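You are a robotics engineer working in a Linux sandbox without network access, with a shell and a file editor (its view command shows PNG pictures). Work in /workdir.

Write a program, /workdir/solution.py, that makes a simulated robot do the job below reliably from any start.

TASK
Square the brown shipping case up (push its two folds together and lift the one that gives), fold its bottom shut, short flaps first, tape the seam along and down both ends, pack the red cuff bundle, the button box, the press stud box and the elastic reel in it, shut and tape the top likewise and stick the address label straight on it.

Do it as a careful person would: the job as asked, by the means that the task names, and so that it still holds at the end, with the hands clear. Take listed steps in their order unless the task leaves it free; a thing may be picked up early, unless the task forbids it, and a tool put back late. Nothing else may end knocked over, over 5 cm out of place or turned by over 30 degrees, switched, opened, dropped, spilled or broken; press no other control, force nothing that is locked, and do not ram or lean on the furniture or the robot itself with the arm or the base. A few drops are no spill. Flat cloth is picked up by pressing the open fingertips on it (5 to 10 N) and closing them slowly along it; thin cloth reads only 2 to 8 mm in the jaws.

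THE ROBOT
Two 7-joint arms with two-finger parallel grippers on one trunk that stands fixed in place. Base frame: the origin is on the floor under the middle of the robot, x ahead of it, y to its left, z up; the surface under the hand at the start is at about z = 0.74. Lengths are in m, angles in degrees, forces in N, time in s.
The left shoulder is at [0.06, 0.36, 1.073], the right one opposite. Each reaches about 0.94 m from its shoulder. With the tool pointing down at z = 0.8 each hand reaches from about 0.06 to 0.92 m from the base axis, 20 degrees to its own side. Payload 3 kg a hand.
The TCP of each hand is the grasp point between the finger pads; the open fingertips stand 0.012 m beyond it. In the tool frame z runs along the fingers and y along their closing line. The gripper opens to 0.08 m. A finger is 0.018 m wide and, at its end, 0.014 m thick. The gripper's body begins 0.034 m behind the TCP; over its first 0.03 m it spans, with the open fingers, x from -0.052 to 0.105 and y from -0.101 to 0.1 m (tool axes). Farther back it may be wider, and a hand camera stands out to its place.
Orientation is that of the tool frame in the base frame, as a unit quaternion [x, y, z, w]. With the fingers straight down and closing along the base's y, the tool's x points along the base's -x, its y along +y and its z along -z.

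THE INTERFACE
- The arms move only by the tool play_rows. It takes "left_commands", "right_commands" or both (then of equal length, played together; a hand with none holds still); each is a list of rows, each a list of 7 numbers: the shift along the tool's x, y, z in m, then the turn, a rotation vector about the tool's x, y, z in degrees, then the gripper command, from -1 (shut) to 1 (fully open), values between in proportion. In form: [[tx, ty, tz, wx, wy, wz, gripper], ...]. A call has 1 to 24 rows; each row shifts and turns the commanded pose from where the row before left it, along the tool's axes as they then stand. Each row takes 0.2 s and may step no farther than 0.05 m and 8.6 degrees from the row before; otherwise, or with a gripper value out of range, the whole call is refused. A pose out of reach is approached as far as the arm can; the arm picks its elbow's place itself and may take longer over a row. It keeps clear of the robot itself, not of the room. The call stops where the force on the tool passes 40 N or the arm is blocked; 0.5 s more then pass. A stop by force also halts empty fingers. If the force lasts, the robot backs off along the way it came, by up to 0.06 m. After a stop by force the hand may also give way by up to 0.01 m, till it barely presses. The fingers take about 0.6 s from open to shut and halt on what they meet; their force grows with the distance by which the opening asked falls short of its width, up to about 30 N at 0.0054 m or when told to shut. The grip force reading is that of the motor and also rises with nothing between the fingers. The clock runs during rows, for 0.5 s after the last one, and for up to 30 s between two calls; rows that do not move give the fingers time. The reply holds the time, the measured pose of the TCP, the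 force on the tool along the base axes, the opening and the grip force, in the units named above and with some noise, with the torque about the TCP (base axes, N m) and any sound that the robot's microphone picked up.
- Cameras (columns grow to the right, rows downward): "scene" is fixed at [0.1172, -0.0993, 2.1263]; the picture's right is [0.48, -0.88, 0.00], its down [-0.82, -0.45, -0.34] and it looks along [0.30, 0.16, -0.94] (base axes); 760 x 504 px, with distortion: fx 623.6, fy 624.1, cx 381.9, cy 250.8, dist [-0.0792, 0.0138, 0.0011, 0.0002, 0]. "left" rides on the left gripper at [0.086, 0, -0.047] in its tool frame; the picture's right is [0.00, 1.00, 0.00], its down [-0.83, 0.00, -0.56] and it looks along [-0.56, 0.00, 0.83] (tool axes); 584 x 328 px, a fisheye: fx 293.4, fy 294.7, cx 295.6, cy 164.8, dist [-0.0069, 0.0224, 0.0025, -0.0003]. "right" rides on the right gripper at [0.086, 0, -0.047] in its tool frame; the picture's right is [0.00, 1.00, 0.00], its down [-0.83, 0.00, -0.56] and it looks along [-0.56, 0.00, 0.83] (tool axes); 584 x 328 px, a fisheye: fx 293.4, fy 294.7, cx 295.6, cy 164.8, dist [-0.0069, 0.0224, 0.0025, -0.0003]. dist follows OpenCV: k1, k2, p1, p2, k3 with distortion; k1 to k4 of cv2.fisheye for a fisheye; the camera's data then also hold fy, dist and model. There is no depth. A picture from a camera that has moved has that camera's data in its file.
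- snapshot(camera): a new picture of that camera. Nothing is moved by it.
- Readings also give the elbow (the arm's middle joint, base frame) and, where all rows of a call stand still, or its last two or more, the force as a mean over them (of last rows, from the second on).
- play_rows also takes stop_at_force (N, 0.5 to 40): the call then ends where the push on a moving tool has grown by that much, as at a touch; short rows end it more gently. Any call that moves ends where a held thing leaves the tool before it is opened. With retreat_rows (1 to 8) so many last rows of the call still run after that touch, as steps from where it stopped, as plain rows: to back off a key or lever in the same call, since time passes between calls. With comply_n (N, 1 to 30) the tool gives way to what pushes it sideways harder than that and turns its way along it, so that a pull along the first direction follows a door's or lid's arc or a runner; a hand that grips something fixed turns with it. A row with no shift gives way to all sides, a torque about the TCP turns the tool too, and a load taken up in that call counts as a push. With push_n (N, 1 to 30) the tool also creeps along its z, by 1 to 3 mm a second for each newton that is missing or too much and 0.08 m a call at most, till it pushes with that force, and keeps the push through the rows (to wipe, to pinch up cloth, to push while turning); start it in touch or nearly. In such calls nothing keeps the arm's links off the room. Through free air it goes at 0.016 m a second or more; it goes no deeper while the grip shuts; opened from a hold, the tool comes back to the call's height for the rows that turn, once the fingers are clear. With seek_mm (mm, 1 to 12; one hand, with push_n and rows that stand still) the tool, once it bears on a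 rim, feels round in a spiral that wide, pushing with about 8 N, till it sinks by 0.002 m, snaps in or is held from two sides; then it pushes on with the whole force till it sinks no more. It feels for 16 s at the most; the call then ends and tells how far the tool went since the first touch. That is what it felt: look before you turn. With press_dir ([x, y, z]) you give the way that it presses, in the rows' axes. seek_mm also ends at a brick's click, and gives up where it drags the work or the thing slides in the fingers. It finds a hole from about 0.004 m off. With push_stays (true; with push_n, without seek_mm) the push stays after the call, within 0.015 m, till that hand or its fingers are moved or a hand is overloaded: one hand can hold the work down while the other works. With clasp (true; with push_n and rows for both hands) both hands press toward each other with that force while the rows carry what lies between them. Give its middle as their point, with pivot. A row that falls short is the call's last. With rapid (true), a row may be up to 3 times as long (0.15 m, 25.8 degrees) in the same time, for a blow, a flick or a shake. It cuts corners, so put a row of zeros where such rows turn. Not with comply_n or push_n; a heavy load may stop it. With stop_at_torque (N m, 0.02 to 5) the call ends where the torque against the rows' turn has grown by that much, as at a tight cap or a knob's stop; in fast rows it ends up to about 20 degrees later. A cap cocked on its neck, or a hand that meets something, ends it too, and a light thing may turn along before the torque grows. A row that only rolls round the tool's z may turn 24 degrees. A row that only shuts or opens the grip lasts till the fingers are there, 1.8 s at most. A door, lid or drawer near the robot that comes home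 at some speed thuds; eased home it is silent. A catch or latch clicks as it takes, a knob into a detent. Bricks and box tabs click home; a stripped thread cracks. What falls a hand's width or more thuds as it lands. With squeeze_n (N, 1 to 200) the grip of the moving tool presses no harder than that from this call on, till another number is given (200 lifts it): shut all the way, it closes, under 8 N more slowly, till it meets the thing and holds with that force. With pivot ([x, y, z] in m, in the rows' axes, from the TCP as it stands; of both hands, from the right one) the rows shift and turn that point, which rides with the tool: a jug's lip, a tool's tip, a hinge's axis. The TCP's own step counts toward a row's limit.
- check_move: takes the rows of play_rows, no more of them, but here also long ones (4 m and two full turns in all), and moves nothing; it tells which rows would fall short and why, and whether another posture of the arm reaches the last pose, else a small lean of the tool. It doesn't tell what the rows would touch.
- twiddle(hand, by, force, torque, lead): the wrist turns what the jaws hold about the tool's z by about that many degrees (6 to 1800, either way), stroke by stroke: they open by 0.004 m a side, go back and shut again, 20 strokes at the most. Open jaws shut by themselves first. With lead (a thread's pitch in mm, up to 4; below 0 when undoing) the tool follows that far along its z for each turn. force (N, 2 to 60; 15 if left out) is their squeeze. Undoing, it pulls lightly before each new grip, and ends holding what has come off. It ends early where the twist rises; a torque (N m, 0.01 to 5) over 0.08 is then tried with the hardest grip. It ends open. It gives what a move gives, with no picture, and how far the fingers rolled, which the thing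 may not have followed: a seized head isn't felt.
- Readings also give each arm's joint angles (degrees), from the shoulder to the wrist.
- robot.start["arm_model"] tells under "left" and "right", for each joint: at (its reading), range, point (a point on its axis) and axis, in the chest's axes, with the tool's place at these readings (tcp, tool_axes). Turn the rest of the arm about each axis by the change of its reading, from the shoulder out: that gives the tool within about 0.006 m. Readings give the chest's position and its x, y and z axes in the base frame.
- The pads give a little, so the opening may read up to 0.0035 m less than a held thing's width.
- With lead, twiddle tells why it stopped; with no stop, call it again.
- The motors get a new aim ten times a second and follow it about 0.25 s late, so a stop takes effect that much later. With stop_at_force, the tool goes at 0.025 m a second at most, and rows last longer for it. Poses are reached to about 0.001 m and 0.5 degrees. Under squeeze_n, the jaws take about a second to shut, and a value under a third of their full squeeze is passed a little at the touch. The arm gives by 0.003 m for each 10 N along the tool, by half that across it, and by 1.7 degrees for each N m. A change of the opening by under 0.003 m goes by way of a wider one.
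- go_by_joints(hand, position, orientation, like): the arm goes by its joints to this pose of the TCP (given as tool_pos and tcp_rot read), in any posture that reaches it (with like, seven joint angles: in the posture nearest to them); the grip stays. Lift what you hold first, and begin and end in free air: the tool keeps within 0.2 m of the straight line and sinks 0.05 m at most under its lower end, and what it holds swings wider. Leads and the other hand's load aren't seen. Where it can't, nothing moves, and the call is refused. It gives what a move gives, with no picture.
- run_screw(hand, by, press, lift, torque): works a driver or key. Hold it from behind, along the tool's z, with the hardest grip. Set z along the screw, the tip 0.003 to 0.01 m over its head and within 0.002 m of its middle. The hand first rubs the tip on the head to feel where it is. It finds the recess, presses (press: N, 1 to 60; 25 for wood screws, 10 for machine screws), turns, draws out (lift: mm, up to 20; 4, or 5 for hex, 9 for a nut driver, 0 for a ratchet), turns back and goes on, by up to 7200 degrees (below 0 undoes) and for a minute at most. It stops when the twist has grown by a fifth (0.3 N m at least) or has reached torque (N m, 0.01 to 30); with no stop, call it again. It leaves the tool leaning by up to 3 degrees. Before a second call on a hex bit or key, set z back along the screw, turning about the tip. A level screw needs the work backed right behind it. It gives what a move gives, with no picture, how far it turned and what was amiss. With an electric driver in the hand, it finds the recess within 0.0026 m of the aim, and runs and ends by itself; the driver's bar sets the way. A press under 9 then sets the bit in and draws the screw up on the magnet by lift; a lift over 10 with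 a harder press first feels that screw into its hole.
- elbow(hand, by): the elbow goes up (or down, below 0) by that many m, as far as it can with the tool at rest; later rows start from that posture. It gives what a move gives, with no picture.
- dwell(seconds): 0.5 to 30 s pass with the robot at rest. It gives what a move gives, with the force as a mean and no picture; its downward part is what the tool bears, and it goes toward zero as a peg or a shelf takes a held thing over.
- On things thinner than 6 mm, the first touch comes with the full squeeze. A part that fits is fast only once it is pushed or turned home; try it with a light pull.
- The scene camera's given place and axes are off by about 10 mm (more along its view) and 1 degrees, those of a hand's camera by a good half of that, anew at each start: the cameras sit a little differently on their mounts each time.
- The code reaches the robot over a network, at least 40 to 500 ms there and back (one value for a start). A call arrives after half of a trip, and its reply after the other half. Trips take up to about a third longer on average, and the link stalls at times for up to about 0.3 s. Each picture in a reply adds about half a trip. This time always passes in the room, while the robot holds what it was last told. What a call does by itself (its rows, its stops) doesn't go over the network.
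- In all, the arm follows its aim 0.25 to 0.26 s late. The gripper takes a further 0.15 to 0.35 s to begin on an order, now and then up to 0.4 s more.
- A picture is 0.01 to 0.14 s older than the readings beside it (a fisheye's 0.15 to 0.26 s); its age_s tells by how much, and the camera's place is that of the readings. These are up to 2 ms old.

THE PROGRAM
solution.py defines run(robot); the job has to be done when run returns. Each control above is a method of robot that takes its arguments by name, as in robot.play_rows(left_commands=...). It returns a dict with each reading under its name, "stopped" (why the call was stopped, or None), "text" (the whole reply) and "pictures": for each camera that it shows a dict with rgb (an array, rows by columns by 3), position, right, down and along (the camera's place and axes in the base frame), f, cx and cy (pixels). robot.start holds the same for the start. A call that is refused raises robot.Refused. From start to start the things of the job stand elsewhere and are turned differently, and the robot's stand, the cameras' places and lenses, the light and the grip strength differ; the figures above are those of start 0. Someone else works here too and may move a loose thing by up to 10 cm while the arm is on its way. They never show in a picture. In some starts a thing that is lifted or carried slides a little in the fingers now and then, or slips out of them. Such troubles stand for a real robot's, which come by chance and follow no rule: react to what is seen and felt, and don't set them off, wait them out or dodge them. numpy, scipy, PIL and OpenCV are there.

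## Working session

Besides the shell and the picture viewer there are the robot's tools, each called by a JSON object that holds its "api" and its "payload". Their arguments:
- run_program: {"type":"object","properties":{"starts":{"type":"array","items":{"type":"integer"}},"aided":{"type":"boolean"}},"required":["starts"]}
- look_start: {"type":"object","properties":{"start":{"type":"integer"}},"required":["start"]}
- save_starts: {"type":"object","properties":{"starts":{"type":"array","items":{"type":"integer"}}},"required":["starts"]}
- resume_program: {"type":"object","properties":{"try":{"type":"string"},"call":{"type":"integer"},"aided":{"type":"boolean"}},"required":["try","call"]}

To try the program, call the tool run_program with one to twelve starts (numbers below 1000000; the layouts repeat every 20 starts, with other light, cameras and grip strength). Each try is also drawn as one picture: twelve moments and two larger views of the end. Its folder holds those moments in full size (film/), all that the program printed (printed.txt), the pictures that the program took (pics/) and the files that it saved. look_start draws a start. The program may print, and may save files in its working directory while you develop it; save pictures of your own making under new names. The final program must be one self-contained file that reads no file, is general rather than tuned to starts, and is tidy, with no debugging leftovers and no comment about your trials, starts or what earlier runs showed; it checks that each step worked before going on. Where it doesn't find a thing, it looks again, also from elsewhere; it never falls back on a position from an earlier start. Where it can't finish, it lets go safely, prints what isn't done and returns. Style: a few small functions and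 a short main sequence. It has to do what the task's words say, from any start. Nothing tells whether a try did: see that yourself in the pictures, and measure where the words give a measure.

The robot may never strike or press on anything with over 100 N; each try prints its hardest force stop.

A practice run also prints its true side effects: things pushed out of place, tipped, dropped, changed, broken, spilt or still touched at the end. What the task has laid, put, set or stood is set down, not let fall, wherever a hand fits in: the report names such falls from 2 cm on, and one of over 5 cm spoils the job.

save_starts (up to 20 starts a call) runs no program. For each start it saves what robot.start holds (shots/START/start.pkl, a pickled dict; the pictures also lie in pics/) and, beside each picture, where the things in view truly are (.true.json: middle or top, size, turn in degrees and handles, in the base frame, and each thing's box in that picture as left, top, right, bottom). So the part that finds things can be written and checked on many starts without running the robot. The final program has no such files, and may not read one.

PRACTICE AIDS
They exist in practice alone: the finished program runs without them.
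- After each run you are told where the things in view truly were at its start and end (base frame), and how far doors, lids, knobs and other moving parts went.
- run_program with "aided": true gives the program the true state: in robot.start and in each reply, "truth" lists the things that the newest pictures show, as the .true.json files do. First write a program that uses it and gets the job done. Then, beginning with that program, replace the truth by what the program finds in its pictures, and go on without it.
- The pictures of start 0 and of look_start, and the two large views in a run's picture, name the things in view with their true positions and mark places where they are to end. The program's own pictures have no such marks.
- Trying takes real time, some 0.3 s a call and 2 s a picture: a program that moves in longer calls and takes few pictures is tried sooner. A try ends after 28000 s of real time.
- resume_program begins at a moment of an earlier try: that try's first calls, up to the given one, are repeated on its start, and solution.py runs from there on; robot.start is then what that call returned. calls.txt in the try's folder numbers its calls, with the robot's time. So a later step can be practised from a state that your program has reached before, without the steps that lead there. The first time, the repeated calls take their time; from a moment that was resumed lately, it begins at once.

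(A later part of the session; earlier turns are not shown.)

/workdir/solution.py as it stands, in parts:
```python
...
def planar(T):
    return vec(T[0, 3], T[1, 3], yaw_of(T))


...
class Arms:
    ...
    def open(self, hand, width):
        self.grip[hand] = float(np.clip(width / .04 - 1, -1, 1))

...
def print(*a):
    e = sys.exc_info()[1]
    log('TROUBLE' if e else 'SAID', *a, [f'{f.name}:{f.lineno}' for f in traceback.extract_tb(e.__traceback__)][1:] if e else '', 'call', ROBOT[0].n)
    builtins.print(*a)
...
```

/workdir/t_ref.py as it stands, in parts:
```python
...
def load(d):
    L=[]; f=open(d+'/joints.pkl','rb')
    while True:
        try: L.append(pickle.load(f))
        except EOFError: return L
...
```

```bash
cd /workdir && sed -n 1,300p src/g_job.py
```

```text
# ---------------------------------------------------------------- squaring up

RIM = np.mgrid[-.11:.261:.037, -.125:.126:.05, .01:.02:.02].reshape(3, -1).T


def opening(flat):
    return joined(at_folds(flat, 0, -.012, .1), at_folds(flat, 0, -.012), at_folds(flat, 52, 0))


def flat_spot(bench, effort, moves):
    """Where the flat case should lie for moves(frame); it stays where it is if that will do."""
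    flat = bench.place[FLAT]

    def option(frame):
        distance, angle = apart(frame, flat)
        if put(frame, brick((-.11, .11), (-.05, .05), (0,)))[:, 0].min() > bench.edge:
            return frame, effort * ((distance + angle > 1e-3) + 5 * distance + angle / 50), moves(frame), put(frame, RIM)
    frames = [spot(flat[0, 3] + dx, flat[1, 3] + dy, yaw) for dx in np.arange(-6, 7) * .02 for dy in np.arange(-10, 11) * .02
              for yaw in (yaw_of(flat), -105, -90, -75)]
    return best_spot(frames, option, (.02, .02, 15), bench.obstacles())


def slide_clear(bench):
    """Drags the flat case to where the hands can get at its folds."""
    arms, press = bench.arms, shift(.075, 0, .022) @ leaning(0)
    for _ in range(3):
        goal = flat_spot(bench, 5, lambda frame: [opening(frame)])
        if np.allclose(goal, bench.place[FLAT], atol=.004):
            return
        arms.open('right', .08)
        arms.park('left')
        arms.swing({'right': [bench.place[FLAT] @ press, goal @ press]})
        arms.go('right', lifted(bench.place[FLAT] @ press, .12))
        flat = bench.confirm(FLAT, 'right')
        arms.go('right', lifted(flat @ press, .02))
        check(arms.go('right', lifted(flat @ press, -.008), stop_at_force=3), 'the flat case is not there')
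        arms.go('right', *[arms.aim['right']] * 5, goal @ inv(flat) @ arms.aim['right'], step=.009, swivel=2, push_n=8)
        arms.trust('right')
        arms.by('right', .2 * UP)
        bench.place[FLAT] = refit(arms.look('right'), FLAT, goal)[0]


def look_at_folds(bench, skew):
    """Measures the lying case, and how far its walls have opened."""
    x, tint = fit(bench.arms.look(*HANDS), card, lambda x: case_solids(lying(spot(*x[:3]), x[3]), INVERTED, x[3], 0, 0),
                  vec(*planar(bench.place[FLAT]), skew), (.004, .004, 2, 4))
    check(tint > .4, 'I cannot make out the case')
    bench.place[FLAT], bench.skew = spot(*x[:3]), x[3]


def open_case(bench):
    """Pushes the two folds together and lifts the right one; between the hands the case is slid to a handy spot."""
    arms = bench.arms
    slide_clear(bench)
    goal = flat_spot(bench, 1.5, lambda frame: [at_folds(frame, 42, 0), {'right': entering(frame, 20)}])
    arms.grip = dict.fromkeys(HANDS, -1.)
    arms.swing(joined(opening(bench.place[FLAT]), at_folds(goal, 52, 0)))
    arms.move(at_folds(bench.place[FLAT], 0, -.012, .14))
    flat = bench.confirm(FLAT, *HANDS)
    arms.move(at_folds(flat, 2, -.012, .03))
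    check(not arms.move(at_folds(flat, 2, -.012), stop_at_force=8), 'a fingertip came down on something')
    arms.go('left', *at_folds(flat, 2, 0)['left'], step=.004)
    check(arms.go('right', *at_folds(flat, 2, .02)['right'], step=.003, stop_at_force=4), 'the folds are not where I saw them')
    slack = (inv(flat) @ arms.aim['right'])[0, 3] - (inv(flat) @ at_folds(flat, 2, 0)['right'][0])[0, 3]

    def work(frames, steps, **options):
        arms.move(joined(*[at_folds(frame, angle, squeeze, 0, slack) for frame in frames for angle, squeeze in steps]), **options)
    work([flat], [(2, .011)], step=.003)
    work([flat], [(7, .011), (12, .009), (22, .004)], step=.006, still=3)
    if (arms.force('right') - arms.force('left')) @ flat[:3, 0] > 2 * 14:
        work([flat], [(12, .004), (2, .002), (2, -.012)], step=.006)
        raise Trouble('the fold did not give')
    work([flat], [(32, .002), (42, .001)], step=.006)
    work(blend(flat, goal, count(flat, goal, .007, 1.5)), [(42, .001)], step=.015)
    bench.place[FLAT] = goal
    work([goal], [(52, .0005)], step=.006)
    arms.wait(6)
    work([goal], [(42, 0), (32, 0), (22, -.001), (17, -.012)], step=.006)
    arms.move(at_folds(goal, 17, -.02, .17))
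    look_at_folds(bench, 20)
    check(bench.skew > 11, 'the case did not open')


def stand_case(bench):
    """Takes the opened case by a bottom flap and stands it up, bottom upward; the hand keeps holding it."""
    arms, flat, skew = bench.arms, bench.place[FLAT], bench.skew
    swept = skeleton([case_solids(sheared(np.eye(4), a), INVERTED, a, 0, 0)[0] for a in (skew, 45, 75, 105, OVERBENT)])

    def moves(square):
        holds = [sheared(square, a) @ pinching(INVERTED, a, -.04) for a in np.linspace(skew, OVERBENT, 4)]
        pushes = squaring_way(square, skew)
        return [{'right': entering(flat, skew)[:2] + rolling(flat, skew, sheared(square, skew))[::3] + holds},
                {'left': pushes[:3] + pushes[7::3]}]
    bench.case = flat
    goal = sheared(bench.spot_for(moves, (-105, -90, -75, -60), swept), skew)
    entry, way = entering(flat, skew), rolling(flat, skew, goal)
    arms.open('right', .05)
    arms.park('left')
    arms.swing({'right': entry + way})
    arms.go('right', *entry[:2], step=.03)
    arms.go('right', *entry[2:], step=.01)
    check(.0015 < arms.jaws('right', 0) < .012, 'the fingers missed the flap')
    arms.go('right', *way[1:], step=.015, swivel=4)
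    check(arms.gap('right') > .0015, 'the case slipped from the fingers')
    check(arms.by('right', -.03 * UP, step=.004, stop_at_force=5), 'the case did not come to stand')
    arms.by('right', -.002 * UP)
    bench.case = goal
    bench.done_with(FLAT)


def raise_case(bench):
    """Opens the flat case, unless an earlier attempt has left it open, and stands it up."""
    if bench.skew > 11:
        bench.arms.swing(at_folds(bench.place[FLAT], 17, -.02, .17))
        look_at_folds(bench, bench.skew)
    if bench.skew <= 11:
        open_case(bench)
    stand_case(bench)


def square_case(bench):
    """Bends the walls' creases well past square, since card springs back."""
    arms, square, skew = bench.arms, bench.case @ inv(sheared(np.eye(4), bench.skew)), bench.skew
    if arms.gap('right') > .012 or arms.aim['right'][2, 3] > HIGH - .05:
        arms.park('left')
        bench.pinch('right', bench.case @ pinching(INVERTED, skew, -.04), [])
    hold, way = arms.aim['right'], squaring_way(square, skew)

    def holding_at(angles):
        return [shift(.075 * (cosd(a) - cosd(skew)) * square[:3, 0]) @ hold for a in angles]
    arms.open('left', 0)
    arms.swing({'left': way})
    arms.go('left', *way[:3], step=.025)
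    bench.case, bench.skew = square, 75
    arms.move({'left': way[3:], 'right': holding_at(np.linspace(skew, OVERBENT, 14))}, step=.007)
    arms.wait(5)
    arms.move({'left': [squaring(square, a) for a in (120, 100, 90)], 'right': holding_at((120, 100, 90))}, step=.008)
    arms.go('left', squaring(square, 90, .03), step=.01)
    arms.by('left', -.03 * square[:3, 0] + .15 * UP)
    arms.by('right', .012 * UP, step=.004, still=5)
    arms.by('right', -.03 * UP, step=.004, stop_at_force=3)
    bench.skew = 92
    bench.unpinch('right')
    bench.find_case()
    check(abs(bench.skew - 90) < 15, 'the case is not square')


# ---------------------------------------------------------------- flaps

FOLDS = {SHORT: (145, 83, 30), LONG: (92, 45, 15)}


def make_room_for_flaps(bench):
    top = bench.top
    parts = [(pair, sparse(way)) for pair in (LONG, SHORT)
             for way in (fold_way(top, pair, -82 if top == UPRIGHT else -68, *FOLDS[pair][:2]), spread_way(top, pair, 0, -115))]

    def moves(frame):
        stow = [{'left': [lifted(frame @ stowing(item), .17), frame @ stowing(item)]} for item in ITEMS if top == UPRIGHT]
        return [joined(viewing(frame, pair, top), paired(frame, pair, way)) for pair, way in parts] + stow
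    bench.settle(moves, range(-90, 90, 15), case_solids(np.eye(4), top, 90, -110, -115))


def hold_flaps(arms, seconds):
    """Bent flaps are held for a while, so that their creases set."""
    arms.wait(seconds)
    check(min(np.linalg.norm(arms.force(hand)) for hand in HANDS) > 1.8, 'a flap slipped from under the fingers')


def spread(bench, pair, angle, seconds):
    """Bends two opposite flaps outward."""
    arms, top = bench.arms, bench.top
    arms.grip = dict.fromkeys(HANDS, -1.)
    bench.find_case(pair, lambda frame: paired(frame, pair, sparse(spread_way(top, pair, 0, angle))))
    over, down, out, back = (paired(bench.case, pair, part) for part in spread_way(top, pair, bench.flaps[pair], angle))
    arms.move(over, step=.035)
    arms.move(down, step=.015)
    arms.move(out, step=.008)
    bench.flaps[pair] = .56 * angle
    hold_flaps(arms, seconds)
    arms.move(back, step=.015)


def fold(bench, pair):
    """Folds two opposite flaps in. The short ones go well past level; the long ones creep past their edges."""
    arms, top, (last, rest, seconds) = bench.arms, bench.top, FOLDS[pair]

    def way():
        return fold_way(top, pair, min(bench.flaps[pair] - 10, -12), last, rest)
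    arms.grip = dict.fromkeys(HANDS, -1. if pair == SHORT else 1.)
    bench.find_case(pair, lambda frame: paired(frame, pair, sparse(way())))
    check(pair == SHORT or bench.flaps[SHORT] > 77, 'the short flaps have sprung back')
    down, up, tipping, inward, back = (paired(bench.case, pair, part) for part in way())
    arms.move(down, step=.025)
    arms.move(up, step=.007)
    bench.flaps[pair] = -15
    arms.move(tipping, step=.005 if pair == SHORT else .0007)
    arms.move(inward, step=.005)
    bench.flaps[pair] = rest
    hold_flaps(arms, seconds)
    arms.move(back, step=.01)


def fold_shut(bench):
    """Short flaps first; the long ones are spread to let the hands in."""
    if bench.flaps[LONG] > -45:
        make_room_for_flaps(bench)
        spread(bench, LONG, -105, 1)
    fold(bench, SHORT)
    fold(bench, LONG)


def open_top(bench):
    make_room_for_flaps(bench)
    spread(bench, LONG, -118, 15)
    spread(bench, SHORT, -112, 2)
    bench.find_case()
    check(max(bench.flaps.values()) < -50, 'the flaps are in the way')


def turn_over(bench):
    """Rolls the case end over end between the hands."""
    arms = bench.arms

    def way(frame):
        return joined(flipping(frame, [0], .088, .03), flipping(frame, range(0, 181, 30), .18, 0), flipping(frame, [180], .09, .03))
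    bench.settle(lambda frame: [joined(viewing(frame, LONG, INVERTED), way(frame))], range(-45, 46, 15), bench.outline())
    bench.find_case(LONG, way)
    case = bench.case
    bench.clasp(flipping(case, [0], .2, .03), flipping(case, [0], .088, .018), flipping(case, [0], .088, -.0055))
    arms.move(joined(flipping(case, range(0, 181, 10), .18, -.0055), flipping(case, [180], .105, -.0055)), step=.015, swivel=5)
    arms.move(flipping(case, [180], .0905, -.0055), step=.003)
    bench.top, bench.flaps = UPRIGHT, {SHORT: 0, LONG: 0}
    arms.move(flipping(case, [180], .0905, .02), step=.005)
    arms.move(flipping(case, [180], .3, .06))
    bench.find_case()


# ---------------------------------------------------------------- taping

def gun_handle(bench):
    return bench.place[GUN] @ GUN_ROLLER @ gun_grip()


def take_gun(bench, later):
    """Grips the gun's handle with the palm resting on it, and lifts it."""
    arms = bench.arms
    arms.park('left')
    arms.open('right', .052)
    arms.swing({'right': [gun_handle(bench), *later]})
    for height in (.2, .08):
        arms.go('right', lifted(gun_handle(bench), height))
        bench.confirm(GUN, 'right')
    grip = gun_handle(bench)
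    bench.gun_home = grip if bench.gun_home is None else bench.gun_home
    bench.forget(GUN)
    arms.go('right', lifted(grip, .025), step=.02)
    arms.go('right', lifted(grip, .004), step=.005)
    check(abs(arms.shut('right') - .022) < .003, 'the fingers missed the handle of the tape gun')
    arms.jaws('right', .026)
    arms.go('right', grip, step=.002)
    arms.shut('right')
    arms.by('right', .03 * UP, step=.005)
    arms.go('right', lifted(grip, bench.top + .27), step=.03)
    check(arms.gap('right') > .015, 'the tape gun slipped from the fingers')


def put_gun_back(bench):
    arms, high = bench.arms, lifted(bench.gun_home, bench.top + .27)
    arms.rise('left')
    check(arms.gap('right') > .015, 'the tape gun slipped from the fingers')
    arms.by('right', max(0, high[2, 3] - arms.aim['right'][2, 3]) * UP, step=.03)
    arms.go('right', high, lifted(bench.gun_home, .04), step=.035, swivel=6)
    arms.go('right', lifted(bench.gun_home, -.006), step=.004, stop_at_force=3)
    arms.jaws('right', .052)
    arms.by('right', .12 * UP)
    bench.place[GUN] = bench.gun_home @ inv(GUN_ROLLER @ gun_grip())
    bench.confirm(GUN, 'right')


def tape(bench):
    """Fetches the gun, tapes the seam along and down both ends, and puts the gun back where it lay."""
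    if bench.taped != bench.top:
        tape_seam(bench)
    elif not np.allclose(gun_handle(bench), bench.gun_home, atol=.015):
        take_gun(bench, [bench.gun_home])
        put_gun_back(bench)
    bench.gun_home = None


def tape_seam(bench):
    arms, top = bench.arms, bench.top

    def carry(frame):
        high = lifted(gun_handle(bench), top + .27)
        return [high, *[frame @ T @ gun_grip() for T in taping(top)], high]

    def moves(frame):
```

```bash
cd /workdir && sed -n 300,570p src/g_job.py
```

```text
    def moves(frame):
        (ahead, rim), way = (frame @ T for T in holding(top)), carry(frame)
        return [{'right': way}, {'left': [ahead, ahead, rim, rim, rim], 'right': way[2:7]}]
    bench.settle(moves, range(-195, -89, 15), bench.outline())
    bench.find_case()
    check(bench.flaps[LONG] > 25, 'the long flaps have sprung back')
    way = carry(bench.case)
    take_gun(bench, way)
    try:
        arms.go('right', *way[1:3], step=.03, swivel=5)
        run = Taping(bench)
        run.first_end()
        run.seam()
        bench.flaps = {SHORT: 90, LONG: 90}
        run.last_end()
        bench.taped = top
    finally:
        put_gun_back(bench)


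class Taping:
    """The gun's run over the case, while the left hand holds that down. Tape is heard ripping off the roll wherever
    the roller presses it on. The roller would hook on the case's edges, so it passes them in the air."""

    def __init__(self, bench):
        self.arms, self.case, self.top, self.again = bench.arms, bench.case, bench.top, bench.flaps[LONG] == 90
        self.ahead, self.rim = (self.case @ T for T in holding(self.top))

    def grip(self, *place, twist=0):
        return self.case @ gun_on(self.top, *place) @ gun_grip(twist)

    def roll(self, *places, twist=0, step=.005):
        """Takes the gun through these places; gives what was heard."""
        self.arms.heard = []
        self.arms.go('right', *[self.grip(*place, twist=twist) for place in places], step=step, swivel=2.5)
        return self.arms.heard

    def land(self, place, direction, force):
        """Presses the roller on; gives how far off the surface it then ought to be."""
        went, felt = self.arms.press('right', self.grip(*place, .001), direction, force, .018)
        check(felt > 2, 'the roller did not meet the case')
        return .001 - went

    def hold(self, pose):
        self.arms.go('left', lifted(pose, .06 if pose is self.ahead else .015))
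        check(self.arms.press('left', lifted(pose, -.003 * (pose is self.ahead)), -UP, 20, .012)[1] > 10, 'the case is not under my hand')

    def first_end(self):
        """The hand twists the handle in its jaws, which press the roller on like a spring."""
        self.arms.open('left', .08)
        self.arms.swing({'left': [self.ahead, self.rim]})
        self.hold(self.ahead)
        low, twists = (0, FIRST_LEAN, -TAIL, -.002), (0, 1.5, 3, 5, 8, 12, 17, 22, 27)
        twist = next((t for t in twists if 'rip' in self.roll(low, twist=t) or self.again and t > 5), None)
        check(twist is not None, 'the tape did not start')
        self.roll(low, twist=twist + 1)
        self.roll((0, FIRST_LEAN, -.01, -.002), twist=twist + 4)
        self.roll((0, FIRST_LEAN, -.01, .004))

    def change_hold(self):
        arms, aside = self.arms, shift(.03 * self.case[:3, 0] - .1 * self.case[:3, 1] + .05 * UP)
        arms.by('left', .03 * UP, step=.008)
        try:
            arms.go('left', aside @ self.ahead, lifted(self.rim, .06))
        except OutOfReach:
            arms.park('left')
            arms.swing({'left': [aside @ self.rim, self.rim]})
            arms.go('left', aside @ self.rim)
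        self.hold(self.rim)

    def seam(self):
        self.roll(*[(slope, TOP_LEAN, 0, .007) for slope in (20, 55)], (90, TOP_LEAN, -.1, .006), step=.008)
        off = self.land((90, TOP_LEAN, -.1), -UP, 8)
        heard = self.roll((90, TOP_LEAN, -.04, off))
        self.change_hold()
        heard = heard + self.roll((90, TOP_LEAN, .102, off))
        self.roll((90, TOP_LEAN, .104, off + .009))
        check(heard.count('rip') > 4 or self.again, 'the tape did not run along the seam')

    def last_end(self):
        """Rolls down the wall, then tips the gun and presses till its blade cuts the tape."""
        self.roll(*[(slope, np.interp(slope, [95, 180], [20, LAST_LEAN]), 0, .008) for slope in (95, 115, 135, 160, 180)],
                  (180, LAST_LEAN, .015, .007), step=.009)
        self.arms.heard = []
        off = self.land((180, LAST_LEAN, .015), -self.case[:3, 0], 5.5)
        heard = self.arms.heard
        for depth in np.arange(TAIL + .004, min(.067, self.top - .049), .006):
            heard = heard + self.roll((180, LAST_LEAN, depth, off))
            if 'snap' in heard:
                break
        self.roll((180, 50, depth, off + .001), step=.009)
        for k in range(4):
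            if 'snap' in self.roll((180, CUT_LEAN + 1 - .8 * k, depth, off - .003 * k), step=.006):
                break
        self.roll((180, CUT_LEAN, TAIL, .025), step=.009)
        self.arms.go('right', self.case @ taping(self.top)[-1] @ gun_grip(), step=.03, swivel=5)
        check(heard.count('rip') > 1 or self.again, 'the tape did not go down the end')


# ---------------------------------------------------------------- packing and labelling

def pick(bench, item):
    """Takes the item up in the left hand; gives the pose where it was gripped."""
    arms, width = bench.arms, ITEMS[item][0]

    def grip(yaw):
        return bench.place[item] @ turn(UP, yaw) @ picking(item)
    others = [put(bench.place[thing], solid) for thing, solid in BULK if thing in bench.place and thing not in (item, TRAY)]
    yaw = best([(yaw, 0, [{'left': [grip(yaw), lifted(grip(yaw), .06)]}], NOTHING) for yaw in range(0, 360, 30 if item is REEL else 180)],
               [ConvexHull(solid).equations for solid in others + bench.outline(bench.case)])[0]
    check(yaw is not None, f'I cannot reach the {item.name}')
    arms.park('right')
    arms.open('left', width + .016)
    arms.swing({'left': [grip(yaw)]})
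    arms.go('left', lifted(grip(yaw), .08))
    bench.confirm(item, 'left')
    hold = grip(yaw)
    arms.go('left', lifted(hold, .035), step=.02)
    bench.forget(item)
    check(not arms.go('left', hold, step=.006, stop_at_force=5), 'the fingers came down on something')
    check(.03 < arms.jaws('left', 0) < width + .012, f'the fingers missed the {item.name}')
    arms.go('left', lifted(hold, .2), step=.025)
    return hold


def lower(arms, pose):
    """Brings the item in the left hand down till it touches; true if that is at the pose."""
    arms.go('left', lifted(pose, .09), step=.035)
    arms.go('left', lifted(pose, -.008), step=.005, stop_at_force=3)
    return arms.aim['left'][2, 3] < pose[2, 3] + .02


def release(arms):
    arms.jaws('left', arms.gap('left') + .007)
    arms.by('left', .17 * UP, step=.025)


def pack(bench, item):
    """Sets an item on the floor of the case; one that does not get down there goes back to the tray."""
    arms, drop = bench.arms, bench.case @ stowing(item)
    if item in bench.place and (abs(put(inv(bench.case), bench.place[item][:3, 3])[:2]) < (HALF[SHORT], HALF[LONG])).all():
        bench.done_with(item)
    if item not in bench.sought:
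        return
    hold = pick(bench, item)
    try:
        arms.swing({'left': [lifted(drop, .17), drop]})
        check(arms.gap('left') > .03, f'the {item.name} slipped from the fingers')
        bench.done_with(item)
        check(lower(arms, drop), f'the {item.name} did not go in')
    except Trouble:
        if arms.gap('left') > .03:
            bench.sought = list(dict.fromkeys([*bench.sought, item]))
            arms.swing({'left': [hold]})
            lower(arms, hold)
            release(arms)
        raise
    release(arms)


def label(bench):
    """The right hand lays the label on one top flap; the left presses it on while the right lets go."""
    arms = bench.arms

    def target(frame):
        return frame @ shift(0, .037, UPRIGHT)

    def moves(frame):
        over, touch, down, *dabs = (target(frame) @ T for T in laying() + dabbing(0))
        return [{'right': [over, touch, down]}, {'left': dabs}, {'right': [down], 'left': dabs[:1]}]
    if LABEL in bench.sought:
        bench.settle(moves, range(15, 136, 15), bench.outline())
        bench.find_case()
        arms.park('left')
        lay_label(arms, lifted(target(bench.case), .02), .03)  # with an empty hand, to be sure of its reach
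        peel_label(bench)
    if arms.grip['right'] == -1:
        lay_label(arms, target(bench.case), .006)
    press_label(arms, target(bench.case))
    inspect_label(bench, target(bench.case))


def peel_label(bench):
    arms = bench.arms
    arms.open('right', .038)
    arms.swing({'right': [bench.place[LABEL] @ T for T in peeling()]})
    arms.go('right', bench.place[LABEL] @ peeling()[0], step=.03)
    feeder = bench.confirm(LABEL, 'right')
    _, before, under, bent, off, high = (feeder @ T for T in peeling())
    arms.go('right', before, step=.02)
    arms.go('right', under, step=.008)
    arms.go('right', bent, step=.003, still=2)
    arms.shut('right')
    arms.go('right', off, step=.003)
    arms.go('right', high, step=.015)
    check(refit(arms.look('right'), LABEL, feeder)[1] < LABEL.least, 'the address label stayed on its feeder')
    bench.done_with(LABEL)


def lay_label(arms, place, step):
    over, *lay = (place @ T for T in laying())
    arms.swing({'right': [over, *lay]})
    arms.go('right', over, step=.025)
    arms.go('right', *lay, step=step, swivel=500 * min(step, .015))


def press_label(arms, place):
    arms.open('left', .03)
    arms.swing({'left': [place @ T for T in dabbing(0)]})
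    for over, touch in zip(dabbing(.045), dabbing(.001)):
        arms.go('left', place @ over, step=.03)
        check(arms.press('left', place @ touch, -UP, 9, .012)[1] > 4, 'the case is not under my hand')
        if arms.aim['right'][2, 3] < place[2, 3] + .05:
            arms.jaws('right', .008)
            arms.by('right', -.04 * place[:3, 0], step=.003)
            arms.park('right')
        arms.go('left', place @ over, step=.012)


def inspect_label(bench, place):
    bench.arms.swing(viewing(shift(bench.case[:3, 3]), LONG, UPRIGHT))
    x, tint = fit(bench.arms.look(*HANDS), white, lambda x: [put(lifted(spot(*x), UPRIGHT - LABEL.height), LABEL.solids[0])],
                  planar(place), (.004, .004, 4))
    check(tint > .1 and apart(spot(*x), place)[1] < 8, 'the address label does not lie straight on the case')


# ---------------------------------------------------------------- the job

STEPS = [('open the case and stand it up', raise_case), ('square the case', square_case),
         ('fold the bottom shut', fold_shut), ('tape the bottom', tape), ('turn the case over', turn_over), ('open the top', open_top),
         *[('pack the ' + item.name, pack, item) for item in ITEMS],
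         ('fold the top shut', fold_shut), ('tape the top', tape), ('stick the address label on', label)]


def recover(bench):
    """Frees the hands and looks afresh at the case."""
    bench.let_go()
    if FLAT in bench.sought:
        bench.forget(FLAT)
    else:
        bench.find_case()
    bench.arms.park(*HANDS)


def attempt(bench, name, step, *arguments):
    """Tries a step up to five times, elsewhere on the table if an arm fell short; true if it worked."""
    bench.shunned = []
    for again in range(5):
        try:
            if again:
                recover(bench)
            bench.survey()
            step(bench, *arguments)
            return True
        except Exception as trouble:
            print(f'Trying to {name}: {trouble}')
            if isinstance(trouble, OutOfReach) and FLAT not in bench.sought:
                bench.shunned.append(bench.case)
    return False


def run(robot):
    bench = Bench(Arms(robot))
    left = list(itertools.dropwhile(lambda step: attempt(bench, *step), STEPS))
    with contextlib.suppress(Trouble, robot.Refused):
        bench.let_go()
        bench.arms.park(*HANDS)
    print('Not done: ' + ', '.join(name for name, *_ in left) if left else 'The case is packed, taped and labelled.')
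```

```bash
cd /workdir && cat runs/054_start107/log.txt | head -70; ls runs/054_start107 runs/054_start107/film; cat show
```

```text
#0 open the case and stand it up (call 0, t 0)
  best of 777: [   0.4832   -0.2394 -105.    ] 4 cpu 1
  best of 27: [   0.4932   -0.2394 -105.    ] 5 cpu 0
  best of 27: [   0.4982   -0.2344 -105.    ] 6 cpu 0
  refit shipping case tint 0.99 [ 0.0023 -0.0023  0.    ]
  refit shipping case tint 0.99 [-0.0102 -0.0101 12.25  ]
  best of 798: [   0.4911   -0.2219 -105.    ] 7 cpu 1
  refit shipping case tint 0.99 [ 0.0006 -0.0025 -0.5   ]
  refit shipping case tint 0.99 [-0.0032 -0.0035  7.875 ]
  best of 735: [   0.4886   -0.2379 -105.    ] 8 cpu 1
  refit shipping case tint 0.99 [ 0.0019 -0.0013  0.    ]
  refit shipping case tint 0.99 [-0.0046 -0.0023  2.875 ]
  best of 735: [   0.6076   -0.2129 -102.125 ] -19 cpu 0
  best of 27: [   0.6176   -0.2029 -102.125 ] 4 cpu 0
  best of 27: [   0.6226   -0.1979 -105.875 ] 5 cpu 0
  best of 27: [   0.6226   -0.1929 -105.875 ] 5 cpu 0
  refit shipping case tint 0.98 [-0.0027  0.0006  0.    ]
    fit look_at_folds [   0.621   -0.195 -107.625   16.625] 0.97
  refit tray tint 0.90 [ 0.0007 -0.0003  0.    ]
  refit tape gun tint 0.92 [0.0005 0.0005 0.    ]
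  best of 252: [   0.634    -0.2056 -105.    ] 2 cpu 0
  best of 27: [   0.614    -0.2056 -105.    ] 2 cpu 0
  best of 27: [   0.614    -0.1956 -105.    ] 2 cpu 0
  best of 27: [   0.614    -0.1956 -105.    ] 2 cpu 0
#1 square the case (call 84, t 163)
    fit measure [   0.612   -0.211 -102.75    92.   ] 0.94
    edges [98. -2.  1. 11.  0.] 0.48
    edges [97. -1.  2. 10.  2.] 0.46
  case [   0.6105   -0.2046 -102.75  ] skew 98 flaps -0 5 moved 10  | 
#2 fold the bottom shut (call 102, t 205)
  refit tray tint 0.94 [ -0.0063   0.0513 -15.25  ]
  refit tape gun tint 0.93 [0.0005 0.0004 0.    ]
  best of 732: [  0.554   -0.1635 -30.    ] 10 cpu 4
  best of 16: ('right', 180, 180, 0) 14 cpu 0
    fit measure [  0.571  -0.168 -29.5    97.625] 0.91
    edges [84. -2.  0. -5. -1.] 0.52
    edges [84. -2.  0. -5.  0.] 0.53
  case [  0.5691  -0.1715 -30.25  ] skew 84 flaps -1 -2 moved 17  | 
    fit measure [  0.565  -0.177 -29.875  84.5  ] 0.84
    edges [ 88.  -0.   1. -55. -54.] 0.46
    edges [ 87.   0.   1. -54. -55.] 0.47
  case [  0.5646  -0.1768 -30.375 ] skew 87 flaps 0 -55 moved 7  | 
    fit measure [  0.565  -0.176 -29.875  87.312] 0.83
    edges [ 89.  86.  86. -55. -59.] 0.64
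    edges [ 90.  88.  88. -54. -61.] 0.60
  case [  0.5641  -0.1758 -29.875 ] skew 89 flaps 86 -57 moved 1  | 
#3 tape the bottom (call 165, t 386)
  refit tray tint 0.94 [ 0.0011 -0.0001 -0.125 ]
  refit tape gun tint 0.92 [0.0009 0.0008 0.    ]
  best of 492: [   0.674    -0.1235 -180.    ] -25 cpu 1
  best of 27: [   0.654    -0.1235 -180.    ] -22 cpu 0
  best of 27: [   0.654    -0.1135 -180.    ] -19 cpu 1
  best of 27: [   0.654    -0.1135 -180.    ] -19 cpu 1
    fit measure [  0.565  -0.176 -30.625  89.188] 0.95
    edges [90. 84. 83. 45. 45.] 0.61
    edges [89. 84. 83. 46. 45.] 0.61
  case [  0.5626  -0.1763 -29.875 ] skew 90 flaps 83 45 moved 2  | 
    fit measure [   0.658   -0.118 -180.      89.562] 0.96
    edges [89. 84. 84. 43. 44.] 0.62
    edges [90. 83. 84. 43. 44.] 0.62
  case [   0.6552   -0.116  -179.875 ] skew 89 flaps 84 44 moved 3  | 
  refit tape gun tint 1.00 [0.0011 0.0017 0.5   ]
  refit tape gun tint 0.97 [ 0.0022  0.0005 -0.    ]
    roll [ 0.     6.    -0.05  -0.002] 0 [] call 215
    roll [ 0.     6.    -0.05  -0.002] 1.5 ['rip'] call 216
    roll [ 0.     6.    -0.05  -0.002] 2.5 [] call 217
    roll [ 0.     6.    -0.01  -0.002] 5.5 ['rip'] call 218
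    roll [ 0.     6.    -0.01   0.004]  [] call 219
    roll [90.     7.    -0.1    0.006]  [] call 220
    roll [90.     7.    -0.04  -0.006]  ['rip', 'rip'] call 226
runs/054_start107:
calls.txt
cases.pkl
film
film.png
joints.pkl
log.txt
pics
printed.txt
solution.py
states.pkl
trace.txt

runs/054_start107/film:
00_0s.png
01_59s.png
02_96s.png
03_153s.png
04_223s.png
05_406s.png
06_566s.png
07_821s.png
08_993s.png
09_1222s.png
10_1428s.png
11_1607s.png
#!/bin/bash
# show RUN a b [width]
awk -v a=$2 -v b=$3 '($1+0>=a && $1+0<=b)' /workdir/runs/$1/trace.txt | sed -e 's/<<lambda>:[0-9]*//' -e 's/stopped in row \([0-9]*\) ([a-z]* hand): the force on the tool changed.*/touch@\1/' -e 's/<[a-z_]*:[0-9]* \([lr]\) \[/ \1 [/' -e 's/  */ /g' -e 's/0\././g' | cut -c1-${4:-150}
```

```bash
cd /workdir && ./show 054_start107 1 110 220
```

```text
1 1s rise:526 l [.49 .162 1.11 ] F[-.7 . -2.1] T.02 g.08 m45 r [ .505 -.27 1.111] F[ .5 -.5 -.4] T.02 g.0801 m42
2 3s by_joints:533 l [.452 .22 1.193] F[. .6 .7] T.04 g.08 m57
3 4s by_joints:533 r [ .452 -.22 1.194] F[-.2 -.5 . ] T.04 g.0801 m57
4 5s survey:931 l [.452 .22 1.193] F[-.7 -.3 .6] T.02 g.08 m57 r [ .452 -.22 1.194] F[-.1 -.4 .3] T.02 g.0801 m57
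5 6s survey:932 l [.452 .22 1.193] F[-.5 .2 -.4] T.02 g.08 m57 r [ .452 -.22 1.194] F[-.5 -.5 -.9] T.02 g.0801 m57
6 snap left ['survey:932'] 
7 snap right ['survey:932'] 
8 10s survey:931 l [.551 .323 1.2 ] F[-.3 .5 .1] T.04 g.08 m61 r [ .55 -.323 1.2 ] F[-.3 1. -.7] T.04 g.0801 m61
9 11s survey:932 l [.551 .323 1.2 ] F[-.9 -.7 .6] T.04 g.08 m61 r [ .55 -.323 1.2 ] F[ .2 . -.2] T.01 g.0801 m61
10 snap left ['survey:932'] 
11 snap right ['survey:932'] 
12 15s survey:931 l [.674 .208 1.189] F[. .5 .2] T.04 g.08 m59 r [ .675 -.209 1.188] F[-.2 .6 -.2] T.04 g.0801 m59
13 16s survey:932 l [.674 .208 1.188] F[ .3 .2 -1.3] T.04 g.08 m59 r [ .676 -.21 1.188] F[-.5 .9 -.1] T.03 g.0801 m59
14 snap left ['survey:932'] 
15 snap right ['survey:932'] 
16 33s by_joints:533 l [.5 .42 1.14] F[.3 .2 .9] T.04 g.08 m44
17 35s by_joints:533 r [ .518 -.253 1.109] F[-.2 -.5 -1.1] T.01 g.0801 m45
18 37s slide_clear:1138 r [ .518 -.253 .885] F[-.4 .1 1.5] T.04 g.0801 m31
19 38s confirm:966 r [ .518 -.253 .885] F[ . -.5 .9] T.03 g.0801 m31
20 snap right ['confirm:966'] 
21 40s slide_clear:1140 r [ .516 -.256 .784] F[-.5 . .2] T.02 g.0801 m32
22 42s slide_clear:1141 r [ .515 -.256 .765] F[-1.3 -.3 2.8] T.04 g.08 m33 touch@1
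23 46s slide_clear:1142 r [ .478 -.306 .765] F[.9 1.9 7.4] T.16 g.0798 m24
24 48s slide_clear:1144 r [ .476 -.307 .96 ] F[-1.1 -.1 -.1] T.04 g.0801 m24
25 49s slide_clear:1145 r [ .476 -.307 .961] F[-.1 . -.8] T.02 g.0801 m24
26 snap right ['slide_clear:1145'] 
27 53s rise:526 r [ .478 -.306 1.107] F[-.1 .3 -.4] T.04 g.0801 m36
28 54s by_joints:533 r [ .487 -.297 1.11 ] F[ . .5 -.5] T.04 g.0801 m38
29 56s slide_clear:1138 r [ .486 -.297 .881] F[-.4 -.2 .2] T.04 g.0801 m23
30 57s confirm:966 r [ .486 -.297 .881] F[-.1 .2 .2] T.03 g.0801 m23
31 snap right ['confirm:966'] 
32 59s slide_clear:1140 r [ .484 -.297 .783] F[-.5 .7 .6] T.02 g.0801 m25
33 61s slide_clear:1141 r [ .484 -.297 .765] F[-.8 -.5 .7] T.04 g.0801 m26 touch@1
34 64s slide_clear:1142 r [ .473 -.295 .765] F[ 2.3 -2.9 7.7] T.17 g.0797 m24
35 65s slide_clear:1144 r [ .471 -.295 .961] F[ .6 .2 -.5] T.03 g.0801 m23
36 66s slide_clear:1145 r [ .471 -.295 .962] F[. . .3] T.02 g.0801 m23
37 snap right ['slide_clear:1145'] 
38 69s rise:526 r [ .47 -.294 1.106] F[ . -.1 -.5] T.03 g.0801 m35
39 70s by_joints:533 r [ .479 -.292 1.11 ] F[ .4 .2 -.2] T.05 g.0801 m37
40 72s slide_clear:1138 r [ .48 -.29 .883] F[. . .7] T.03 g.0801 m22
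41 73s confirm:966 r [ .48 -.291 .883] F[-.4 -.5 -.2] T.02 g.0801 m22
42 snap right ['confirm:966'] 
43 75s slide_clear:1140 r [ .48 -.293 .782] F[-.9 1.1 -.3] T.05 g.0801 m24
44 77s slide_clear:1141 r [ .48 -.293 .765] F[-.9 -.7 1.3] T.05 g.0801 m25 touch@1
45 80s slide_clear:1142 r [ .473 -.308 .765] F[2.6 2.2 8.5] T.15 g.0796 m23
46 81s slide_clear:1144 r [ .471 -.309 .962] F[.6 .6 .3] T.01 g.08 m22
47 82s slide_clear:1145 r [ .471 -.309 .962] F[.6 . .1] T.04 g.08 m23
48 snap right ['slide_clear:1145'] 
49 85s rise:526 r [ .47 -.31 1.106] F[ .1 -.4 -.2] T.06 g.0 m35
50 87s by_joints:533 r [ .428 -.51 1.11 ] F[.6 .2 .1] T.03 g.0 m33
51 90s by_joints:533 l [ .516 -.101 1.11 ] F[-.4 .1 -.4] T.02 g.08 m53
52 92s open_case:1163 l [ .517 -.104 .893] F[-.3 -.4 -.2] T.02 g.0 m66 r [ .43 -.511 .894] F[-.6 .5 -.4] T.03 g.0 m18
53 94s confirm:966 l [ .517 -.104 .893] F[-.2 -.2 .4] T.04 g.0 m66 r [ .43 -.511 .894] F[ .2 .1 -.3] T.04 g.0 m18
54 snap left ['confirm:966'] 
55 snap right ['confirm:966'] 
56 96s open_case:1165 l [ .518 -.101 .784] F[-.2 .6 . ] T.01 g.0 m58 r [ .429 -.507 .788] F[ .3 .2 -.7] T.01 g.0 m19
57 98s open_case:1166 l [ .517 -.1 .754] F[-.7 .3 .8] T.07 g.0 m54 r [ .428 -.505 .757] F[ .3 .5 -.6] T.05 g.0 m20
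58 99s open_case:1167 l [ .514 -.112 .754] F[.6 .4 .3] T.05 g.0 m53
59 102s open_case:1168 r [ .434 -.489 .758] F[ .6 .7 -.3] T.04 g.0 m20 touch@9
60 103s work:1172 l [ .518 -.11 .754] F[ 4.7 24.6 4.4] T.23 g.0 m53 r [ .434 -.487 .758] F[ -6.3 -25.7 1.5] T.20 g.0 m20
61 107s work:1172 l [ .516 -.109 .754] F[ 2.8 1.8 .2] T.05 g.0 m53 r [ .435 -.479 .809] F[ -2.4 -1.5 1.6] T.13 g.0 m18
62 109s work:1172 l [ .516 -.108 .754] F[ 1.6 7.6 -1. ] T.07 g.0 m53 r [ .441 -.452 .854] F[-3.2 -7.7 4.6] T.07 g.0 m16
63 114s work:1172 l [ .658 -.073 .755] F[ .8 6.5 -1.8] T.07 g.0 m36 r [ .56 -.412 .853] F[-2.2 -6.6 3.3] T.02 g.0 m37
64 116s work:1172 l [ .658 -.072 .755] F[ 1.7 6.3 -1.9] T.04 g.0 m36 r [ .565 -.395 .87 ] F[-.6 -6.1 3.5] T.04 g.0 m38
65 123s wait:501 l [ .658 -.073 .755] F[ 1.6 5.7 -.2] T.04 g.0 m36 r [ .565 -.395 .87 ] F[-1.3 -5.7 3.2] T.02 g.0 m38
66 127s work:1172 l [ .66 -.063 .755] F[-.7 .6 .7] T.03 g.0 m38 r [ .548 -.452 .796] F[-.3 .7 . ] T.06 g.0 m37
67 129s open_case:1184 l [ .664 -.057 .923] F[-.7 . .2] T.03 g.0 m40 r [ .545 -.467 .966] F[ .4 -.7 .3] T.04 g.0 m38
68 131s look_at_folds:1150 l [ .663 -.056 .924] F[-.3 -.1 -.5] T.05 g.0 m41 r [ .544 -.468 .966] F[ .4 -.2 -.4] T.03 g.0 m38
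69 snap left ['look_at_folds:1150'] 
70 snap right ['look_at_folds:1150'] 
71 134s rise:526 l [ .618 -.025 1.111] F[.9 .5 .1] T.06 g.0 m44 r [ .544 -.466 1.11 ] F[ .3 -.2 -.6] T.05 g.0 m49
72 137s by_joints:533 l [.451 .221 1.194] F[.1 .8 .6] T.04 g.0 m57
73 140s by_joints:533 r [ .452 -.22 1.194] F[-.3 .6 .4] T.02 g.0 m57
74 142s look_round:974 l [.452 .22 1.193] F[-.1 .4 .2] T.02 g.0 m57 r [ .452 -.22 1.194] F[-.4 .2 .1] T.05 g.0 m57
75 snap left ['look_round:974'] 
76 snap right ['look_round:974'] 
77 146s by_joints:533 l [.5 .421 1.14 ] F[ .4 -.1 -1.2] T.05 g.0 m44
78 148s by_joints:533 r [ .458 -.251 1.11 ] F[-.6 .6 -.1] T.03 g.0 m14
79 151s stand_case:1205 r [ .458 -.251 .83 ] F[-.1 .8 .6] T.04 g.0506 m20
80 153s stand_case:1206 r [ .504 -.266 .826] F[ .8 .6 -1.2] T.04 g.0506 m27
81 156s jaws:490 r [ .504 -.266 .827] F[ .2 -1.2 2.1] T.50 g.0037 m27
82 161s stand_case:1208 r [ .68 -.246 .988] F[ .6 .7 -.1] T.09 g.0031 m68
83 162s stand_case:1210 r [ .68 -.247 .985] F[ .6 -.3 -.2] T.03 g.0032 m68 touch@3
84 163s stand_case:1211 r [ .68 -.247 .984] F[ .3 -1.4 3.3] T.29 g.0032 m68
85 167s by_joints:533 l [.691 .026 1.11 ] F[ .7 -.2 -.4] T.03 g.0 m50
86 170s square_case:1238 l [ .733 -.04 .901] F[ .7 -.3 .5] T.02 g.0 m34
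87 176s square_case:1240 l [ .6 -.055 .9 ] F[1.9 1.3 .3] T.04 g.0 m64 r [ .698 -.178 .981] F[-3. -1.2 2.1] T.50 g.0035 m59
88 178s square_case:1240 l [ .61 -.102 .9 ] F[.6 2.1 .2] T.04 g.0 m38 r [ .713 -.125 .983] F[-.5 -2.7 -.8] T.29 g.003 m50
89 184s wait:501 l [ .61 -.102 .9 ] F[-.5 2.3 .1] T.03 g.0 m39 r [ .713 -.125 .983] F[-1. -2.7 .1] T.34 g.003 m50
90 187s square_case:1242 l [ .599 -.056 .899] F[ .2 .4 -.1] T.05 g.0 m64 r [ .698 -.176 .984] F[1.2 .3 2.4] T.12 g.003 m60
91 188s square_case:1243 l [ .607 -.027 .901] F[-.5 .7 -.6] T.07 g.0 m65
92 189s square_case:1244 l [.614 .001 1.049] F[1.6 . .2] T.07 g.0 m67
93 192s square_case:1245 r [ .699 -.176 .995] F[-.3 -.6 -.3] T.04 g.003 m58
94 194s square_case:1246 r [ .699 -.177 .981] F[ .5 -1. 1.2] T.17 g.003 m59 touch@6
95 196s jaws:490 r [ .698 -.177 .981] F[-.4 .5 .4] T.03 g.0301 m60
96 197s unpinch:1089 r [ .698 -.177 1.061] F[ .2 .4 -.2] T.04 g.0301 m54
97 198s rise:526 l [.614 .002 1.11 ] F[-.2 .9 .2] T.05 g.0 m67 r [ .699 -.177 1.109] F[ .5 -.8 -.4] T.02 g.0301 m48
98 201s by_joints:533 r [ .614 -.331 1.133] F[ .2 -.2 -.8] T.02 g.0301 m63
99 203s by_joints:533 l [ .614 -.061 1.133] F[ .5 .2 -.1] T.03 g.0 m43
100 205s find_case:987 l [ .614 -.061 1.134] F[ .2 -.8 .3] T.02 g.0 m43 r [ .614 -.331 1.133] F[-.5 .5 -.1] T.04 g.0301 m63
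101 snap left ['find_case:987'] 
102 snap right ['find_case:987'] 
103 209s by_joints:533 l [.452 .22 1.194] F[ .2 -.1 .1] T.05 g.0 m57
104 213s by_joints:533 r [ .453 -.22 1.194] F[ .5 .7 -.8] T.02 g.0301 m57
105 214s look_round:974 l [.452 .22 1.194] F[ .5 -.2 .7] T.03 g.0 m57 r [ .452 -.22 1.194] F[.6 .1 .6] T.05 g.0301 m57
106 snap left ['look_round:974'] 
107 snap right ['look_round:974'] 
108 216s by_joints:533 l [.452 .22 1.194] F[ .6 -.1 -.4] T.01 g.0 m57
109 217s by_joints:533 r [ .452 -.22 1.194] F[ .4 .9 -.7] T.01 g.0301 m57
110 218s survey:931 l [.452 .22 1.194] F[.7 .3 .1] T.01 g.0 m57 r [ .452 -.22 1.194] F[ . -.3 -.3] T.06 g.0301 m57
```

View /workdir/runs/054_start107/film/03_153s.png

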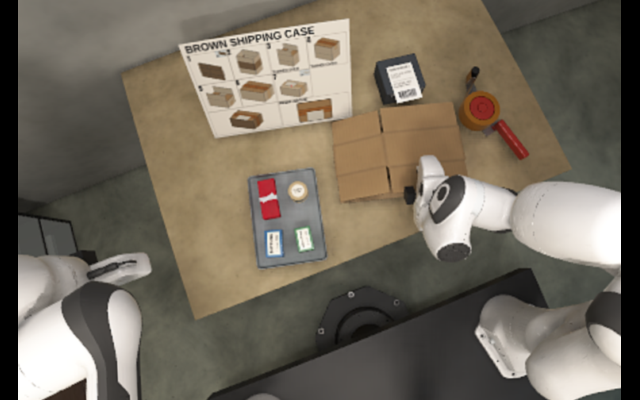

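View /workdir/runs/054_start107/film/04_223s.png

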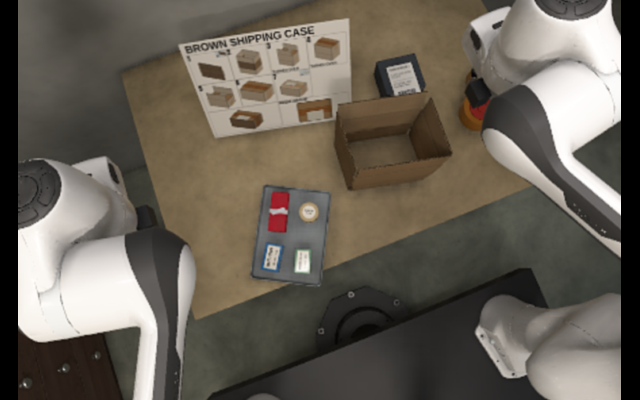

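```bash
cd /workdir && python - <<'E'
import pickle, numpy as np
np.set_printoptions(precision=3, suppress=True)
import solution as s
def states(r):
    f=open(f'runs/{r}/states.pkl','rb'); out=[]
    while True:
        try: out.append(pickle.load(f))
        except EOFError: return out
for S in states('054_start107')[:5]:
    print(S['k'],S['n'],{n:s.planar(T) for n,T in S['place'].items()}, S['bench']['edge'])
E
ls runs/054_start107/pics | head -50; cat runs/054_start107/printed.txt | head -30
```

```text
0 0 {} None
1 84 {'tape gun': array([ 0.6055, -0.558 , 11.875 ]), 'address label': array([ 0.7866, -0.3503, -7.25  ]), 'tray': array([ 0.5528,  0.1067, 76.875 ]), 'leaflet': array([  0.814,   0.02 , -12.   ]), 'red cuff bundle': array([  0.619 ,   0.1355, -12.    ]), 'button box': array([  0.4942,   0.1635, -16.5   ]), 'press stud box': array([ 0.474,  0.079, -8.   ]), 'elastic reel': array([0.6062, 0.0489, 5.875 ])} 0.374
2 102 {'tape gun': array([ 0.6055, -0.558 , 11.875 ]), 'address label': array([ 0.7866, -0.3503, -7.25  ]), 'tray': array([ 0.5528,  0.1067, 76.875 ]), 'leaflet': array([  0.814,   0.02 , -12.   ]), 'red cuff bundle': array([  0.619 ,   0.1355, -12.    ]), 'button box': array([  0.4942,   0.1635, -16.5   ]), 'press stud box': array([ 0.474,  0.079, -8.   ]), 'elastic reel': array([0.6062, 0.0489, 5.875 ])} 0.374
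3 165 {'tape gun': array([ 0.6055, -0.558 , 11.875 ]), 'address label': array([ 0.7866, -0.3503, -7.25  ]), 'leaflet': array([  0.814,   0.02 , -12.   ]), 'tray': array([ 0.501,  0.111, 61.875]), 'red cuff bundle': array([  0.5731,   0.1215, -26.5   ]), 'button box': array([  0.46 ,   0.181, -31.875]), 'press stud box': array([  0.4198,   0.1052, -24.25  ]), 'elastic reel': array([ 0.5389,  0.0417, -4.375 ])} 0.374
4 275 {'address label': array([ 0.7866, -0.3503, -7.25  ]), 'leaflet': array([  0.814,   0.02 , -12.   ]), 'tray': array([ 0.501,  0.111, 61.875]), 'red cuff bundle': array([  0.5731,   0.1215, -26.5   ]), 'button box': array([  0.46 ,   0.181, -31.875]), 'press stud box': array([  0.4198,   0.1052, -24.25  ]), 'elastic reel': array([ 0.5389,  0.0417, -4.375 ]), 'tape gun': array([ 0.608 , -0.5551, 12.125 ])} 0.374
000_left.json
000_left.png
000_right.json
000_right.png
000_scene.json
000_scene.png
007_left.json
007_left.png
008_right.json
008_right.png
012_left.json
012_left.png
013_right.json
013_right.png
016_left.json
016_left.png
017_right.json
017_right.png
025_right.json
025_right.png
032_right.json
032_right.png
038_right.json
038_right.png
046_right.json
046_right.png
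052_right.json
052_right.png
060_right.json
060_right.png
067_left.json
067_left.png
068_right.json
068_right.png
088_left.json
088_left.png
089_right.json
089_right.png
095_left.json
095_left.png
096_right.json
096_right.png
127_left.json
127_left.png
128_right.json
128_right.png
133_left.json
133_left.png
134_right.json
134_right.png
Trying to pack the button box: a pose was out of reach
Trying to stick the address label on: stopped in row 5 (right hand): the force on the tool passed its limit at 41 N (the readings are from after the stop); the commanded pose is now the measured one
Trying to stick the address label on: stopped in row 5 (right hand): the force on the tool passed its limit at 41 N (the readings are from after the stop); the commanded pose is now the measured one
Trying to stick the address label on: stopped in row 5 (right hand): the force on the tool passed its limit at 40 N (the readings are from after the stop); the commanded pose is now the measured one
Trying to stick the address label on: stopped in row 5 (right hand): the force on the tool passed its limit at 40 N (the readings are from after the stop); the commanded pose is now the measured one
Trying to stick the address label on: stopped in row 5 (right hand): the force on the tool passed its limit at 42 N (the readings are from after the stop); the commanded pose is now the measured one
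Not done: stick the address label on
```

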